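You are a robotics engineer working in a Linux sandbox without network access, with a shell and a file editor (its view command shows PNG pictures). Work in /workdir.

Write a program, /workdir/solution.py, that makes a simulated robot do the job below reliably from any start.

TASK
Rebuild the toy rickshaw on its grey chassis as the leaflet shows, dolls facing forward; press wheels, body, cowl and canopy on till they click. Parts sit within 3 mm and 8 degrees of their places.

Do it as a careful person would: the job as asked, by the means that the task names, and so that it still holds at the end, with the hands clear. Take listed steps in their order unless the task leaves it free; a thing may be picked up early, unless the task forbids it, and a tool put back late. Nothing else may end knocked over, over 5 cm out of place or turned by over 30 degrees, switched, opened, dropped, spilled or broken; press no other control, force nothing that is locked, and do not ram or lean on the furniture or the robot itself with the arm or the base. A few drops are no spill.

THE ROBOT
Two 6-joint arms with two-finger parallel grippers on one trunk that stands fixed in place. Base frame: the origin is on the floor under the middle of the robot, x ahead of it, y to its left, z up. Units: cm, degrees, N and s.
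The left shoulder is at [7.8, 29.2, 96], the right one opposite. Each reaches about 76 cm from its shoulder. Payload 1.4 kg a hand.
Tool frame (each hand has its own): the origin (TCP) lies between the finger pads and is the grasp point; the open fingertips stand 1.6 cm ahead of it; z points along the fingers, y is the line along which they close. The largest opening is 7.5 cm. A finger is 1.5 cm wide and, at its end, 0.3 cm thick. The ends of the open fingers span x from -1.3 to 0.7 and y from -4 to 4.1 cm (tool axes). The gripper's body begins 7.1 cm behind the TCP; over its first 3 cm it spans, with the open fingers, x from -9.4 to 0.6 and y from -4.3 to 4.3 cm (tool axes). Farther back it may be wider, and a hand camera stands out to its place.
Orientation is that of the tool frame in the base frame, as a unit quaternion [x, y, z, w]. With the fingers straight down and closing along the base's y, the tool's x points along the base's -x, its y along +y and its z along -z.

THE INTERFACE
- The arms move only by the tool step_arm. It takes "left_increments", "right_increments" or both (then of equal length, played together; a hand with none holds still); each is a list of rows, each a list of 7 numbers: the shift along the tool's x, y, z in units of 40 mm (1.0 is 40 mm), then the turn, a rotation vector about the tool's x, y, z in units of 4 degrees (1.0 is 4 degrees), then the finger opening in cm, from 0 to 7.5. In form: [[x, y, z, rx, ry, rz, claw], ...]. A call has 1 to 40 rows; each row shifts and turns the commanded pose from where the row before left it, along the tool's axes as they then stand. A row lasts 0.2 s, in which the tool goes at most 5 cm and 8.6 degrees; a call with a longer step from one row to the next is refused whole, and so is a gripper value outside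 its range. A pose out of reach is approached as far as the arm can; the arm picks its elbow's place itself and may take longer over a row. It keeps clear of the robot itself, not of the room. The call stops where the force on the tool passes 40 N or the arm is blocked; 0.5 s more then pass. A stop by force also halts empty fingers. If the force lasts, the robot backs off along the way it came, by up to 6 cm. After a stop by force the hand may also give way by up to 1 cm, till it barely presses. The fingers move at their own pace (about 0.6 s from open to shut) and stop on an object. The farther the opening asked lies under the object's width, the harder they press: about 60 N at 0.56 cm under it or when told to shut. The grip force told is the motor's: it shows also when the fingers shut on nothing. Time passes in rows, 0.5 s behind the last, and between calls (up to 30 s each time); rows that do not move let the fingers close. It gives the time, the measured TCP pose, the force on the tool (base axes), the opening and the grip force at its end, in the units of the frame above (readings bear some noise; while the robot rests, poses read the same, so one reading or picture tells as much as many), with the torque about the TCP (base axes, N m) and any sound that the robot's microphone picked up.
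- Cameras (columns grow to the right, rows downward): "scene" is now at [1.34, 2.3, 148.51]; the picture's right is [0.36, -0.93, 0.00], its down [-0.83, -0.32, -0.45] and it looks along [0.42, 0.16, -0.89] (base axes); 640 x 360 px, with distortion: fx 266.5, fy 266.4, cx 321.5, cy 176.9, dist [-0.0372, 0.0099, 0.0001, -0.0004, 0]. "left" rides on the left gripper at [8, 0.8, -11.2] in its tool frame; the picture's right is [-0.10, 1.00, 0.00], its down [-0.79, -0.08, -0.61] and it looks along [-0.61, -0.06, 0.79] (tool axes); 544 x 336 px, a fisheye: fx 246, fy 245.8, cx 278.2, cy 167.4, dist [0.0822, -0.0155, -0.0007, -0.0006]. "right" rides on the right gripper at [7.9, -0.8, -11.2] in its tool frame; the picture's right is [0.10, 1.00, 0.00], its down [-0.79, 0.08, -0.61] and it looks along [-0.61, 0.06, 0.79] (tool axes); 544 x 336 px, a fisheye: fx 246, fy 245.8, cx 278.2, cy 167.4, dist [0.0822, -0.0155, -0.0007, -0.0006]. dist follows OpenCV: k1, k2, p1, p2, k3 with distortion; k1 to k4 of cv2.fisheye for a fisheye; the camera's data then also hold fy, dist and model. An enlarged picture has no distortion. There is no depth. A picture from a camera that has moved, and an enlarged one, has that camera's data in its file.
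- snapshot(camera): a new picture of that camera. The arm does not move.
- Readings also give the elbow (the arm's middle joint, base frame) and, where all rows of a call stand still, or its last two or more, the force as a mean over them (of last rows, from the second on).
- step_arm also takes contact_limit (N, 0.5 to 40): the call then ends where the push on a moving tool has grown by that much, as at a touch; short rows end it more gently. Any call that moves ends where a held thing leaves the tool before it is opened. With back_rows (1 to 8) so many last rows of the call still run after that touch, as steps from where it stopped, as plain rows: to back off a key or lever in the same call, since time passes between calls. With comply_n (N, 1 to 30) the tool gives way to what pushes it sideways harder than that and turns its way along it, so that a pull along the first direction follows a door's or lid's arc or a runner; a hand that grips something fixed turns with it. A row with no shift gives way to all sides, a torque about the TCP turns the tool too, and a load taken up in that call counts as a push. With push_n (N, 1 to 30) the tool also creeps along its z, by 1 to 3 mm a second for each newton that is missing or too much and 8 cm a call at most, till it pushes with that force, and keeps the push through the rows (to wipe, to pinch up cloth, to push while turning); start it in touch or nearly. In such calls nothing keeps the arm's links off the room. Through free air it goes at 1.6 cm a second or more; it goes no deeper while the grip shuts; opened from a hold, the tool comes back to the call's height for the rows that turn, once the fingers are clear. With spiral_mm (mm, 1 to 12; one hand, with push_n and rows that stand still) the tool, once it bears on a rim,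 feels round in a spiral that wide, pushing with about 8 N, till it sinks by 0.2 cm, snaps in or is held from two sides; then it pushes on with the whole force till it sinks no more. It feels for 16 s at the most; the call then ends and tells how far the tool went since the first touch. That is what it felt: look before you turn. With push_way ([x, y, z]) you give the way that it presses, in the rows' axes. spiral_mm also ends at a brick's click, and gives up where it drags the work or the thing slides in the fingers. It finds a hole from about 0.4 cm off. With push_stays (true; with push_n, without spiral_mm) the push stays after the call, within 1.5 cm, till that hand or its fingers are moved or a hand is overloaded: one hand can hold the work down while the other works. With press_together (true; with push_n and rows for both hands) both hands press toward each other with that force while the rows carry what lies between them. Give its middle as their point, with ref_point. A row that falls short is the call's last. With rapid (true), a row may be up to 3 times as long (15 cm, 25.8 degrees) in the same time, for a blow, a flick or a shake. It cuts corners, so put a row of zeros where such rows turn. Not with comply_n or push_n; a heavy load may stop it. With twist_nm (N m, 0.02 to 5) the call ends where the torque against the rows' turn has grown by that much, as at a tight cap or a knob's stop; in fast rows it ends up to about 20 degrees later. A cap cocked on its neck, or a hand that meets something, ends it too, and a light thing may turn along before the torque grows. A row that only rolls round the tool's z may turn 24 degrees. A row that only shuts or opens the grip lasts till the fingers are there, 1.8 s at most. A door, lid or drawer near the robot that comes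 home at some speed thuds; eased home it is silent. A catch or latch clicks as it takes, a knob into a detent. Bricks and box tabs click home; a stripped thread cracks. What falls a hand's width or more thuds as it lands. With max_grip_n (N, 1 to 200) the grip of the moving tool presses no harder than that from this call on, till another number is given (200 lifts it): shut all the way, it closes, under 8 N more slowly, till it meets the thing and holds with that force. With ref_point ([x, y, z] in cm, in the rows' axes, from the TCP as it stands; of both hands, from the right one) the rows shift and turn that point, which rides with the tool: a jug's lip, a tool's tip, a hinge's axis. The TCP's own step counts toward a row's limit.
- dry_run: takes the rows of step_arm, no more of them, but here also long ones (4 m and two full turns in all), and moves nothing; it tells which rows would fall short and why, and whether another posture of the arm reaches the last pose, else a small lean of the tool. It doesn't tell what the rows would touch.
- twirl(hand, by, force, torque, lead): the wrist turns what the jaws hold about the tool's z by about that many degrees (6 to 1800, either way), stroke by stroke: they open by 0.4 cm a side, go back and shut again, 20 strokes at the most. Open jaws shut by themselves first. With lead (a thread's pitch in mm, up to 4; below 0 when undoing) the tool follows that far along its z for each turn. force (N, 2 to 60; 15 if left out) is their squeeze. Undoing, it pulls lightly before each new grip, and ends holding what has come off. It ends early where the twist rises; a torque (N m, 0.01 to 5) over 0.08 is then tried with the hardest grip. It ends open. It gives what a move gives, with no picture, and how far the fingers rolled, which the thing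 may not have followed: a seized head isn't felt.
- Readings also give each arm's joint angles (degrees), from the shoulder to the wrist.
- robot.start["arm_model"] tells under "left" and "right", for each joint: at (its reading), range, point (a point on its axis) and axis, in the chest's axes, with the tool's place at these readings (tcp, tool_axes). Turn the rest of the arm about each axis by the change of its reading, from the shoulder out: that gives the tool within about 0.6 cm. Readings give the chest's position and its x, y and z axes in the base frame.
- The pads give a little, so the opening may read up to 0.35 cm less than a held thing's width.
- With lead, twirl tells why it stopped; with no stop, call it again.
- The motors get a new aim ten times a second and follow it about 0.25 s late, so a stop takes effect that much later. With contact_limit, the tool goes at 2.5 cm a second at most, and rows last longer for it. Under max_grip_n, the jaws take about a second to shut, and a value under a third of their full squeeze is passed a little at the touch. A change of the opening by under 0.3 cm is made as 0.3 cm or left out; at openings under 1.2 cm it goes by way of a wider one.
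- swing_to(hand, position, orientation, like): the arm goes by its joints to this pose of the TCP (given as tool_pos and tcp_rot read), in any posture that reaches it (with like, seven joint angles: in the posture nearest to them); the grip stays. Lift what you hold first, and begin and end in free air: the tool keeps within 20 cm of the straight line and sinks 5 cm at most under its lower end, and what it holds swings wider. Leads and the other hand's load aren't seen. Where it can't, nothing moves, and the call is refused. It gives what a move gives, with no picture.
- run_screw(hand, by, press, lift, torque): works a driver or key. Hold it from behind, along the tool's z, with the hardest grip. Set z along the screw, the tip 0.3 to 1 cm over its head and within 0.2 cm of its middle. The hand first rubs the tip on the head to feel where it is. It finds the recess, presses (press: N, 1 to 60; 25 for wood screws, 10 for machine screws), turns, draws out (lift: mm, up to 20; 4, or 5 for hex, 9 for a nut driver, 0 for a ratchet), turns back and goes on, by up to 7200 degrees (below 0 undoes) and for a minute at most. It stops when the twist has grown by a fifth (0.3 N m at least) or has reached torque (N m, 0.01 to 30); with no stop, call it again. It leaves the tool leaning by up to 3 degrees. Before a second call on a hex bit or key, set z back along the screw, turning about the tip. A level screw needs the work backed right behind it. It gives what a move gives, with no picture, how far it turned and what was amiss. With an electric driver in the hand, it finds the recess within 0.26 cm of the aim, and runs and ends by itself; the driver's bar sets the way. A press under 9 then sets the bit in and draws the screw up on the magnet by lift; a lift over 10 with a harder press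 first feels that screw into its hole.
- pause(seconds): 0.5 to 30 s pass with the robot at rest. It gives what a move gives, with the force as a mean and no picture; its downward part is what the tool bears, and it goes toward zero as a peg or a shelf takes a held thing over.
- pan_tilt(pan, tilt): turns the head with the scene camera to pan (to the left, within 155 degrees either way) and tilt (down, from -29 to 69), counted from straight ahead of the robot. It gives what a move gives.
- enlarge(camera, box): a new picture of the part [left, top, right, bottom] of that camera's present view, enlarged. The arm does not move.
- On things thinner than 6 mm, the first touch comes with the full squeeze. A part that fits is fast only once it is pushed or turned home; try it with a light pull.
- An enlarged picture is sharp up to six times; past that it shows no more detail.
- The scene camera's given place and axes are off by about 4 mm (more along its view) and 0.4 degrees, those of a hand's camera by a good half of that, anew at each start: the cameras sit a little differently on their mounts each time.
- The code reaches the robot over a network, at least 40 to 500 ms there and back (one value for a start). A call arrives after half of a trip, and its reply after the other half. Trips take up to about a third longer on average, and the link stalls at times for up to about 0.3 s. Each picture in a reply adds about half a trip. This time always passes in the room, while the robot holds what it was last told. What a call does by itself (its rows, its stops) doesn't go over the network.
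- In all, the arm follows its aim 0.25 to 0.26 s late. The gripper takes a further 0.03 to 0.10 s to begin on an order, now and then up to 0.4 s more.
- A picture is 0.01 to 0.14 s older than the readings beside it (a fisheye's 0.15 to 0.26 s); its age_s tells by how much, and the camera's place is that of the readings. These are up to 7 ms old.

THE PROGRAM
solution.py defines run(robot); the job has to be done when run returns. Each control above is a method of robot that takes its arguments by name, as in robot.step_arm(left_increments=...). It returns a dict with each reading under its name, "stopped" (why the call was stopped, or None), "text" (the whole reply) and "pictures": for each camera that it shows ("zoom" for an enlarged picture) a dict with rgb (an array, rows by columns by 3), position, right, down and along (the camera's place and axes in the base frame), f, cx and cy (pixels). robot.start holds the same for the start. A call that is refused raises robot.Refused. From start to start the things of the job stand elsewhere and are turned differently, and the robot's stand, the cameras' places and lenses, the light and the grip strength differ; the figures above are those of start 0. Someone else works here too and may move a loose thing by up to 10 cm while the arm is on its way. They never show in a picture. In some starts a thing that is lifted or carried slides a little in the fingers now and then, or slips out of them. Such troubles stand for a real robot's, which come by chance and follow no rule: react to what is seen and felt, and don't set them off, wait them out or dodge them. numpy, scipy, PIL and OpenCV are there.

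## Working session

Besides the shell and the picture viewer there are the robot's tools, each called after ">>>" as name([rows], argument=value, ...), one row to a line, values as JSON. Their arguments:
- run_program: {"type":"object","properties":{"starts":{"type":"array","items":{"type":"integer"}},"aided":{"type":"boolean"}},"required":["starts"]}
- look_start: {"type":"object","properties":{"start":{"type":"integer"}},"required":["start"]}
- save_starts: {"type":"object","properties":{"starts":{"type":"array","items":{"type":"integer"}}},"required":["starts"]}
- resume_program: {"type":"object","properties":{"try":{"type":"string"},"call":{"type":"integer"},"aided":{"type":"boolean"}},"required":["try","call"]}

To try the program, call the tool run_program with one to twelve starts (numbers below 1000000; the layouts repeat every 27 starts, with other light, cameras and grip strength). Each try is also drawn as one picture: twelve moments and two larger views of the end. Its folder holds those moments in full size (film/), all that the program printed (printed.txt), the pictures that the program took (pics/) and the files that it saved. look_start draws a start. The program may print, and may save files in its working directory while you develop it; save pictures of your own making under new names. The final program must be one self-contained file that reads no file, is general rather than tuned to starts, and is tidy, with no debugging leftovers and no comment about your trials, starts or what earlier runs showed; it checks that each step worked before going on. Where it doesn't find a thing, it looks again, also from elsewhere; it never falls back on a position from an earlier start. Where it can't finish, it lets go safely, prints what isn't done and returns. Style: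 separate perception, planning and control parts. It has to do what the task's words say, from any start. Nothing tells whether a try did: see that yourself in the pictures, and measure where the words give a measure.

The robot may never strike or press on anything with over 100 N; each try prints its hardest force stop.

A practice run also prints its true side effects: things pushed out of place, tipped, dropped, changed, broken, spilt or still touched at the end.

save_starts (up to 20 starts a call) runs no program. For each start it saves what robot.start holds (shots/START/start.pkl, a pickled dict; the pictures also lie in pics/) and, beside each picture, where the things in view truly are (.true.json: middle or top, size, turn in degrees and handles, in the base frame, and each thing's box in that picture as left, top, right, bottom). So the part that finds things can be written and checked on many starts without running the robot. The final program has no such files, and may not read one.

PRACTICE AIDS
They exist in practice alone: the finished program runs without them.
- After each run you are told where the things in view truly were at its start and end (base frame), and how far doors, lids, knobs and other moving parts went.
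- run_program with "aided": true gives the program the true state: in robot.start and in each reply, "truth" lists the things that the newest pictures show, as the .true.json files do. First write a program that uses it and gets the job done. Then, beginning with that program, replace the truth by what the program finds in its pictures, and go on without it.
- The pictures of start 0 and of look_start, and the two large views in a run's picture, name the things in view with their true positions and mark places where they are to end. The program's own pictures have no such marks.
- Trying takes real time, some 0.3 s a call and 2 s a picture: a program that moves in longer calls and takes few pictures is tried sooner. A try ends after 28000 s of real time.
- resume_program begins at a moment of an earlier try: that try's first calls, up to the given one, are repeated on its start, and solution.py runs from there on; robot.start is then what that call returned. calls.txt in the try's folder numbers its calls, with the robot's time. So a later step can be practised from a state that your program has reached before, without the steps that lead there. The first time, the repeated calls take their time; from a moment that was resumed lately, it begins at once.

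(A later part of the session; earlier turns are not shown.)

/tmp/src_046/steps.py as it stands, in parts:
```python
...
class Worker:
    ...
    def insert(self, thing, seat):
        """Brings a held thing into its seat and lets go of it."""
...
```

```bash
cd /workdir; cat > exp/wrap.py <<'E'
"""dev only: re-flows logical lines that have a physical line over the limit; the AST stays the same"""
import tokenize,io,itertools,ast,sys
LIMIT=120
OPEN,CLOSE='([{',')]}'
def logical(src):
    cur=[]
    for t in tokenize.generate_tokens(io.StringIO(src).readline):
        if t.type in(tokenize.INDENT,tokenize.DEDENT): continue
        if t.type==tokenize.NEWLINE:
            if cur: yield cur
            cur=[]
        elif t.type==tokenize.NL: continue
        elif t.type==tokenize.COMMENT and not cur: continue
        elif t.type!=tokenize.ENDMARKER: cur.append(t)
def words(toks,lines):
    """text, space before, had a break before; f-strings as one word"""
    out=[];i=0;prev=None
    while i<len(toks):
        t=toks[i];s,e,txt=t.start,t.end,t.string
        if tokenize.tok_name[t.type]=='FSTRING_START':
            d=0
            while True:
                n=tokenize.tok_name[toks[i].type]; d+=(n=='FSTRING_START')-(n=='FSTRING_END')
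                if d==0: break
                i+=1
            e=toks[i].end; txt=lines[s[0]-1][s[1]:e[1]]
        br=prev is not None and prev[0]!=s[0]
        sp=0 if prev is None else (0 if out[-1][0] in OPEN else 1) if br else s[1]-prev[1]
        out.append((txt,sp,br)); prev=e; i+=1
    return out
PEN={'for':0,'if':1,'else':1,'or':1,'and':2,'in':9,'+':4,'-':4,'&':3,'|':3,'*':6,'@':6,'/':6,'<':6,'>':6,'<=':6,'>=':6}
def cands(W):
    c={};st=[]
    for i,(t,sp,br) in enumerate(W):
        if st and i:
            p=W[i-1][0];d=len(st);kind=st[-1]
            if t in CLOSE or t.startswith('#'): pass
            elif p==',' and not kind['target']: c[i]=5*d+(5 if kind['sub'] else 0)+6*kind['for']
            elif p in OPEN: c[i]=5*d+8+20*kind['sub']
            elif t in PEN and sp and W[i+1][1] and p not in('else','in','if','and','or','not',','): c[i]=5*d+PEN[t]+(2 if kind['comma'] else 0)+(4 if kind['for'] and t not in('for','if') else 0)+8*kind['sub']
        if t in OPEN and len(t)==1:
            d=0;comma=False
            for u,_,_ in W[i:]:
                d+=(u in OPEN and len(u)==1)-(u in CLOSE and len(u)==1)
                if d==0: break
                comma|=d==1 and u==','
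            st.append({'sub':t=='[' and i>0 and sp==0 and W[i-1][0] not in '([{,*=','target':False,'comma':comma,'for':False})
        elif t in CLOSE and len(t)==1: st.pop()
        elif st and t in('for','lambda'): st[-1]['target']=True; st[-1]['for']|=t=='for'
        elif st and t in('in',':'): st[-1]['target']=False
    return c
def render(W,indent,breaks):
    lines=[' '*indent];st=[];block=W[0][0] in('if','elif','while','for','def','with','class')
    for i,(t,sp,_) in enumerate(W):
        if i in breaks:
            col=st[-1]
            if block and col==indent+4: col+=4
            lines.append(' '*col)
        else: lines[-1]+=' '*sp
        lines[-1]+=t
        if len(t)==1 and t in OPEN:
            hang=i+1 in breaks or W[i+1][0].startswith('#')
            st.append(len(lines[-1])-len(lines[-1].lstrip())+4 if hang else len(lines[-1]))
        elif len(t)==1 and t in CLOSE: st.pop()
    return lines
def variants(W):
    yield W,0
    d=0;start=end=None
    if W[0][0] in('if','elif','while') and W[-1][0]==':': start,end=1,len(W)-1
    elif W[0][0] in('return','yield') and W[1][0]!='from': start,end=1,len(W)
    else:
        for i,(t,_,_) in enumerate(W):
            d+=(len(t)==1 and t in OPEN)-(len(t)==1 and t in CLOSE)
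            if d==0 and t in('=','+=','-=','*=','&=','|='): start,end=i+1,len(W)
    if start and not W[-1][0].startswith('#'):
        yield W[:start]+[('(',1,False),(W[start][0],0,False)]+W[start+1:end]+[(')',0,False)]+W[end:],.5
def flow(W,indent):
    best=None;old=sum(b for *_,b in W)
    for V,extra in variants(W):
        c=cands(V);had={i for i,w in enumerate(V) if w[2]}
        if old>2 or any(w[0].startswith('#') for w in V[:-1]): sets=(had|set(s) for n in(1,2) for s in itertools.combinations(c,n)) if not extra else ()
        else: sets=(set(s) for n in range(1,old+3) if n<4 for s in itertools.combinations(c,n))
        for s in sets:
            cost=extra+sum(c.get(i,0)+9-1*(i in had) for i in s)
            if best and cost>best[0]: continue
            L=render(V,indent,s)
            if max(map(len,L))>LIMIT: continue
            cost+=sum(max(0,len(l)-len(l.lstrip())-indent-24) for l in L)/7+sum(max(0,24-len(l.strip())) for l in L[1:])/6+sum((LIMIT-len(l)) for l in L[:-1])/60
            if not best or cost<best[0]: best=(cost,L)
    return best and best[1]
def wrap(src,log=None):
    lines=src.split('\n');out=list(lines)
    for toks in reversed(list(logical(src))):
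        a,b=toks[0].start[0]-1,toks[-1].end[0]
        if max(map(len,lines[a:b]))<=LIMIT: continue
        L=None if toks[0].type==tokenize.STRING and len(toks)==1 else flow(words(toks,lines),toks[0].start[1])
        if L: out[a:b]=L
        if log is not None: log.insert(0,'\n'.join(L) if L else 'FAILED '+'\n'.join(lines[a:b]))
    new='\n'.join(out); assert ast.dump(ast.parse(new))==ast.dump(ast.parse(src)); return new
if __name__=='__main__':
    for f in sys.argv[2:]:
        log=[];new=wrap(open(f).read(),log); print('#####',f,*log,sep='\n')
        if sys.argv[1]=='w': open(f,'w').write(new)
E
time python exp/wrap.py n src/geo.py src/kin.py src/shapes.py src/parts.py src/vision.py src/spot.py src/belief.py src/rig.py src/eyes.py
```

```text
#####
src/geo.py
#####
src/kin.py
        elbow = (span / length * upper
                 * np.exp(1j * np.arccos((upper ** 2 + length ** 2 - fore ** 2) / (2 * upper * length))))
#####
src/shapes.py
    return (sign, np.float32(np.vstack(parts)),
            np.float32(np.vstack([unit(np.gradient(part, axis=0)) for part in parts])))
        return np.array([colours[n]
                         for n in np.argsort(-areas) if areas[n] > 0.2 * areas.max() and colours[n].min() < 150])
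        return (np.degrees(np.arctan2(-ConvexHull(feet, qhull_options="QJ").equations[:, 2].max(), height))
                if len(feet) > 2 else 0.0)
        downs = [-UP, UP, (1, 0, 0),
                 (-1, 0, 0)] if self.round else [-UP, UP, *ConvexHull(self.corners).equations[:, :3]]
        for steadiness, down in sorted(((self.steadiness(down), down) for down in map(unit, downs)),
                                       key=lambda e: -e[0]):
                found.append((shift(*-apply(t, self.middle)[:2], (self.corners @ down).max()) @ t,
                              max(steadiness, 8 * lying)))
#####
src/parts.py
    return Shape([lathe([(0.86, 0), (0.89, 0.3), (0.89, 1.8), (0.67, 2.3), (0.3, 2.55)], colour, sides=24),
                  dome(0.825, -0.8, "skin", HEAD, rings=12), dome(0.85, 0.41, "hair", HEAD, rings=5),
                  dome(0.845, -0.16, "hair", HEAD, "x").moved(turn("z", 180)),
                  *mirrored(dome(0.107, -0.09, "hair", (0.72, 0.28, 3.3), "x", 4, 6, 0.5))],
                 across(1.2, 1.78, 0), round_=True)
CHASSIS = Shape([
    box((0, 12.9), 2.5, (0, 1.2), "grey", 0.03), box((12.9, 15.5), 0.365, (0.02, 1.2), "black"),
    box((-0.28, 0), 2.38, (0.28, 0.81), "black"), bevelled((8.5, 9.27), 0.84, (1.2, 1.93), "grey"),
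    *mirrored(stub(2.82, 2.5, 3.3),
              stub(14.73, 0.365, 1.19), peg(3.52, 1.3, 1.2, 2, "grey"), peg(12.01, 1.3, 1.2, 2, "grey"))],
                [((x, 0, 0.6), "y", 5.0, abs(x - 7.5) / 4) for x in (1.0, 4.8, 6.0, 7.2, 8.6, 10.2, 11.6)])
BODY = Shape([
    box(3.5, 2.5, (0, 0.9), "black"), box((-3.5, -3.14), 2.5, (0.9, 3.2), "black"),
    box((3.15, 3.5), 2.5, (0.9, 2.4), "black"), box((-3.76, -3.5), 2.76, (2.45, 2.7), "black"),
    box((-0.09, 0.21), 0.8, (0.9, 1.5), "black"), box((-3.53, -3.5), 1.02, (1.04, 1.79), "yellow"),
    *mirrored(slab([(-3.5, 0.9), (-3.5, 3.2), (0.81, 3.2), (1.41, 2.0), (1.41, 0.9)], (2.14, 2.5), "black"),
              slab([(1.41, 0.9), (1.41, 1.37), (3.15, 2.4), (3.5, 2.4), (3.5, 0.9)], (2.14, 2.5), "black"),
              box((-3.5, 0.6), (2.5, 2.76), (2.45, 2.7), "black"),
              *arch(-0.7, -0.485, 2.02, 2.24, (2.5, 3.71), "black"),
              box((-3.56, -3.5), (1.4, 2.25), (1.15, 2.0), "red"))],
             [((-0.3, 0, 2.57), "y", 5.52, 0), ((2.7, 0, 0.9), "y", 5.0, 2), ((3.325, 0, 1.8), "x", 0.35, 3),
              ((-3.2, 1.9, 1.6), "z", 3.2, 4), ((-3.2, -1.9, 1.6), "z", 3.2, 4)])
COWL = Shape([
    box((-1.5, 0.9), 2.5, (0, 2.68), "black"), lathe([(0.29, 2.66), (0.29, 2.685)], "hole", (-0.9, 0, 0), sides=12),
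    *mirrored(lathe([(0.425, 0.9), (0.34, 1.03), (0.13, 1.09)], "lamp", (0, 2.01, 1.975), "x", 12)),
    slab([(0.9, 1.48), (0.9, 1.77), (2.53, 1.87), (3.72, 1.57), (4.19, 1.18)], 1.59, "orange")],
             [((-0.2, 0, 1.6), "y", 5.0, 0), ((-0.3, 0, 2.3), "x", 2.4, 2),
              *(((-0.3, y, 1.34), "z", 2.68, 2) for y in (-1.7, 0, 1.7))])
HANDLEBAR = Shape(
    [lathe([(0.15, -0.9), (0.245, -0.77), (0.245, 0)], "steel", sides=12, trust=0.5),
     lathe([(0.495, 0), (0.495, 1.21)], "lead"), lathe([(0.317, -1.8), (0.317, 1.8)], "lead", (0, 0, 1.51), "y")],
    [*(((x, 0, 1.5), "y", 3.4, 0.5 + 5 * abs(x)) for x in (-0.15, 0, 0.15)), ((0, 0, 1.5), "x", 0.62, 1.5),
     ((0, 0, 0.65), "x", 0.98, 0), ((0, 0, 0.55), "y", 0.98, 1.5), ((0, 0, 0.45), "z", 2.7, 3),
     *(((0, y, 1.5), "z", 0.62, abs(y)) for y in (-1.5, -1.15, 1.15, 1.5))], alike=2)
CANOPY = Shape([
    Solid([*(p for a in QUARTER for p in roof_rib(-5.05 - 1.59 * np.cos(a), 4, 4.42 + 1.19 * np.sin(a))),
           *roof_rib(-2.55, 4, 5.61)], "orange"),
    Solid([*roof_rib(-2.55, 4.86, 5.61), *roof_rib(4.9, 4.86, 5.61), *roof_rib(6.17, 4.75, 5.42)], "orange"),
    box((-6.64, -6.35), 2.6, (0, 4), "orange"), box((-6.66, -6.64), 1.4, (2.17, 3.57), "lead"),
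    slab([(6.35 - 0.107 * z - back, z) for z in (0.67, 4.52) for back in (0, 0.05)], 2.13, "clear", trust=0),
    screen_frame(0, 0.67, 2.13), screen_frame(4.52, 5, 2.13), bevelled((-2.65, -0.85), 0.4, (5.61, 6.4), "orange"),
    *mirrored(box((-6.64, -2.55), (2.6, 2.85), (0, 4), "orange"), screen_frame(0, 5, (2.13, 2.5)))],
               [((-1.0, 0, 4.85), "y", 5.65, 1.5), ((-3.2, 0, 4.0), "y", 5.65, 0), ((2.5, 0, 4.85), "y", 5.65, 3.6),
                ((-1.75, 0, 6.0), "x", 1.8, 2.5), ((-1.75, 0, 6.0), "y", 0.8, 2.5),
                *(((-4.3, y, 2.8), "z", 5.61, 3) for y in (-1.7, 1.7))])
SUITCASE = Shape([box(1.9, 1.3, (0, 1.59), "blue", 0.1), box((1.24, 1.58), 1.315, (0.06, 1.62), "strap"),
                  box((-1.58, -1.24), 1.315, (0.06, 1.62), "strap")],
                 [*(((0, 0, z), axis, width, cost)
                    for axis, width in (("y", 2.6), ("x", 3.8)) for z, cost in ((0.85, 0), (1.38, 4))),
                  ((0, 0, 0.795), "z", 1.59, 1)], alike=2)
LEAFLET = Shape([slab([(0, 0), (19.3, 0), (15.1, 26.5), (0, 0.2)], 21, "paper")], spacing=1.0, lines=drawn(
    -1, *(apply(PAGE, [(0, -20, z), (0, 20, z)]) for z in (-0.16, 0.72, 9.56, 18.32, 27.12)),
    *(apply(PAGE, [(0, y, 1), (0, y, 27)]) for y in (-20.24, -10.16, 0, 10.16, 20.24))),
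                prints=[(colour, apply(PAGE, [(0, y, z) for y, z in spots])) for colour, spots in (
                    ("blue", [(5.1, 5.4), (-3.9, 7.9), (-13.3, 4.5), (1.1, 8.6)]),
                    ("orange", [(15.6, 6.4),
                                (-5.8, 6.8), (-1.9, 6), (-7.6, 3), (-11.3, 4.5), (-16, 4.5), (-19, 4.6), (14.7, 13.7)]),
                    ("black", [(16.3, 14.3), (-13.5, 23.3), (-2.5, 3.6), (8.7, 20.2), (3.8, 23.4), (-8.8, 21.8)]))])
TRAY = Shape([box(15.4, 10.9, (0, TRAY_FLOOR), "clear", trust=0), *mirrored(box(15.5, (10.6, 11), (0, 1.55), "table")),
              box((15.1, 15.5), 11, (0, 1.55), "table"), box((-15.5, -15.1), 11, (0, 1.55), "table")], alike=2,
             spacing=1.0, lines=drawn(1, *([(-14, y, 1.5), (14, y, 1.5)] for y in (-10.8, 10.8)),
                                      *([(x, -9.5, 1.5), (x, 9.5, 1.5)] for x in (-15.3, 15.3))))
#####
src/vision.py
        self.slopes = np.hstack([self.local_normal,
                                 np.cross(self.local_point, self.local_normal) * [1, 1, shape.alike > 0]])
        beyond, within = np.split(self.picture.sample(pixels,
                                                      self.picture.blurred(0.4 * slack * np.median(self.scale))), 2, 1)
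#####
src/spot.py
    misfit = ((off[..., 0] / 0.33) ** 2 + (paler / (0.07 + 0.35 * strength)) ** 2
              + (beside / (0.07 + 0.15 * strength)) ** 2)
    axes, disc = frame_along(head,
                             (0, 1, 0)), np.array([(a, b, 0) for a in steps for b in steps if np.hypot(a, b) < 0.75])
FAILED         """`table` is a level pose on the table's top; `known` holds the shapes and poses of what is known to be there."""
        alike -= np.max([cv2.morphologyEx(swollen(alike, 1), cv2.MORPH_OPEN, rod) for rod in rods],
                        0).reshape(alike.shape)
        cover = np.where(self.picture.inside(pixels),
                         first_hits(self.known, rays.reshape(-1, 3))[0].reshape(rays.shape[:2]), 0)
        windows = np.lib.stride_tricks.sliding_window_view(layers, (2 * inner + 1,) * 2,
                                                           (0, 1)).reshape((2 * slide + 1) ** 2, -1)
        shifts, core, found = (rays[inner:-inner, inner:-inner].reshape(-1, 3),
                               rays[slide:-slide, slide:-slide].reshape(-1, 3), [])
                merits = (windows[:, :inside.size] @ inside.ravel() / within.sum()
                          * (windows[:, inside.size:] @ ring / ring.sum()))
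                found.append((merits.max() + 0.03 * (rest[2, 2] > 0.9),
                              pose(best * self.distances(best, height)) @ turned))
        maps, steps = (edge_maps(picture, (0.06 + 0.025 * shape.reach) * scale),
                       np.rint(np.linspace(-1.4, 1.4, 25) * scale))
                columns, rows = np.clip(outline.pixel + slides[:, None], 0,
                                        picture.size - 1).astype(int).transpose(2, 0, 1)
                gains = np.average(maps[ways, rows, columns], 1,
                                   outline.weight * outline.distinct) - 0.04 * norm(slides) / scale
                found.append(((merit + 2 * gains.max()) / 3,
                              pose(ray * (middle @ self.table[:3, 2]) / (ray @ self.table[:3, 2]) - middle) @ t))
            if (likeness < 0.6 * guesses[0][0]
                    or best and (best < min(0.12 * count, 0.5) or best > 0.95 and likeness < 0.85 * guesses[0][0])):
            level, sight = (inv(t) @ pose(middle, axes)
                            for axes in (self.table[:3, :3], frame_along(middle, (0, 1, 0))))
            fit = best_fit(picture, shape, t, covariance
                           + spread(0, (*(2 + 4 / shape.reach + np.degrees(unsure[3:5])), 8), level), self.known)
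        ratings = np.array([(fit.merit - 0.5) * fit.extent / extent + 0.3 * (likeness + colours)
                            for fit, likeness, _, colours in fits])
        alike = resemblance(self.seen(self.picture.pixels(rays[shown])[None], 0.5)[0],
                            colours)[np.arange(shown.sum()), kinds.ravel()]
FAILED         """For eight directions, how much each pixel looks like a thin line on pale ground: bright, or with sign -1 dark."""
            strips = [np.exp(-0.5 * (along / 3) ** 2 - 0.5 * ((across - side * width) / 0.6) ** 2)
                      for side in (0, -1, 1)]
        layers = [*self.ridges(sign),
                  *(np.float32(resemblance(self.tones, [COLOURS[colour]])[..., 0]) for colour, _ in shape.prints)]
            maps = np.array([cv2.GaussianBlur(swollen(layer, slack * self.scale), (0, 0),
                                              0.5 + 0.3 * slack * self.scale) for layer in layers])
                columns, rows = np.moveaxis(np.clip(self.picture.pixels(here) + 0.5, 0,
                                                    self.picture.size - 1).astype(int), -1, 0)
                yield support(here, ways) + sum(support(apply(batch, spots), 8 + n) / 3
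                                                for n, (_, spots) in enumerate(shape.prints))
        lines = (shift(y=points[:, 1].mean()) @ pose(np.outer(np.arange(12, 60, 0.25), (1, 0, 0)))[:, None]
                 @ turn("z", np.arange(-15, 15, 0.5)))
        on, off = (apply(self.table @ lines, np.outer(np.arange(-36, 37, 1.5), (0, 1, 0)) + [x, 0, 0])
                   for x in (0.45, -0.45))
        steps = (np.subtract(*(self.picture.sample(self.picture.pixels(side))[..., 0] for side in (on, off)))
                 if len(lines) else shown)
#####
src/belief.py
        return (inv(self.chain.pose(joints)) @ self.chain.pose(self._true_joints(joints, errors, lag))
                @ twist_pose(errors[18:]))
#####
src/rig.py
        return sum((4.0 * (who is hand) * ((angle_between(grasps, failed) < 20) & (
            norm((grasps - failed)[:, :3, 3]) < 1.2)) for who, failed in self.failures), np.zeros(len(grasps)))
        cramped = ("meet the other arm" in reply["text"]
                   or any(not np.any(span) for key, span in reply.items() if "allow a turn" in key))
        self.reply = {**self.reply, **reply,
                      "stopped": reply.get("stopped") or cramped or "out of reach" in reply["text"]}
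#####
src/eyes.py
        share = next((s for s in 0.5 ** np.arange(7, 0, -1)
                      if fit.twist @ np.linalg.solve(doubt + s * both, fit.twist) < 8), 1)
            if np.average([fit.agreement * (fit.extent > 0.7 * weight) for fit, weight in zip(wide, weights)],
                          weights=weights) > max(stays + 0.12, 0.62):
        return self.find_moved([(thing.holder, picture)], thing, pivot @ turn("y", np.arange(-90, 91, 10)) @ inv(pivot),
                               thing.play(0.3, 6))
real	0m1.631s
user	0m1.616s
sys	0m0.012s
```

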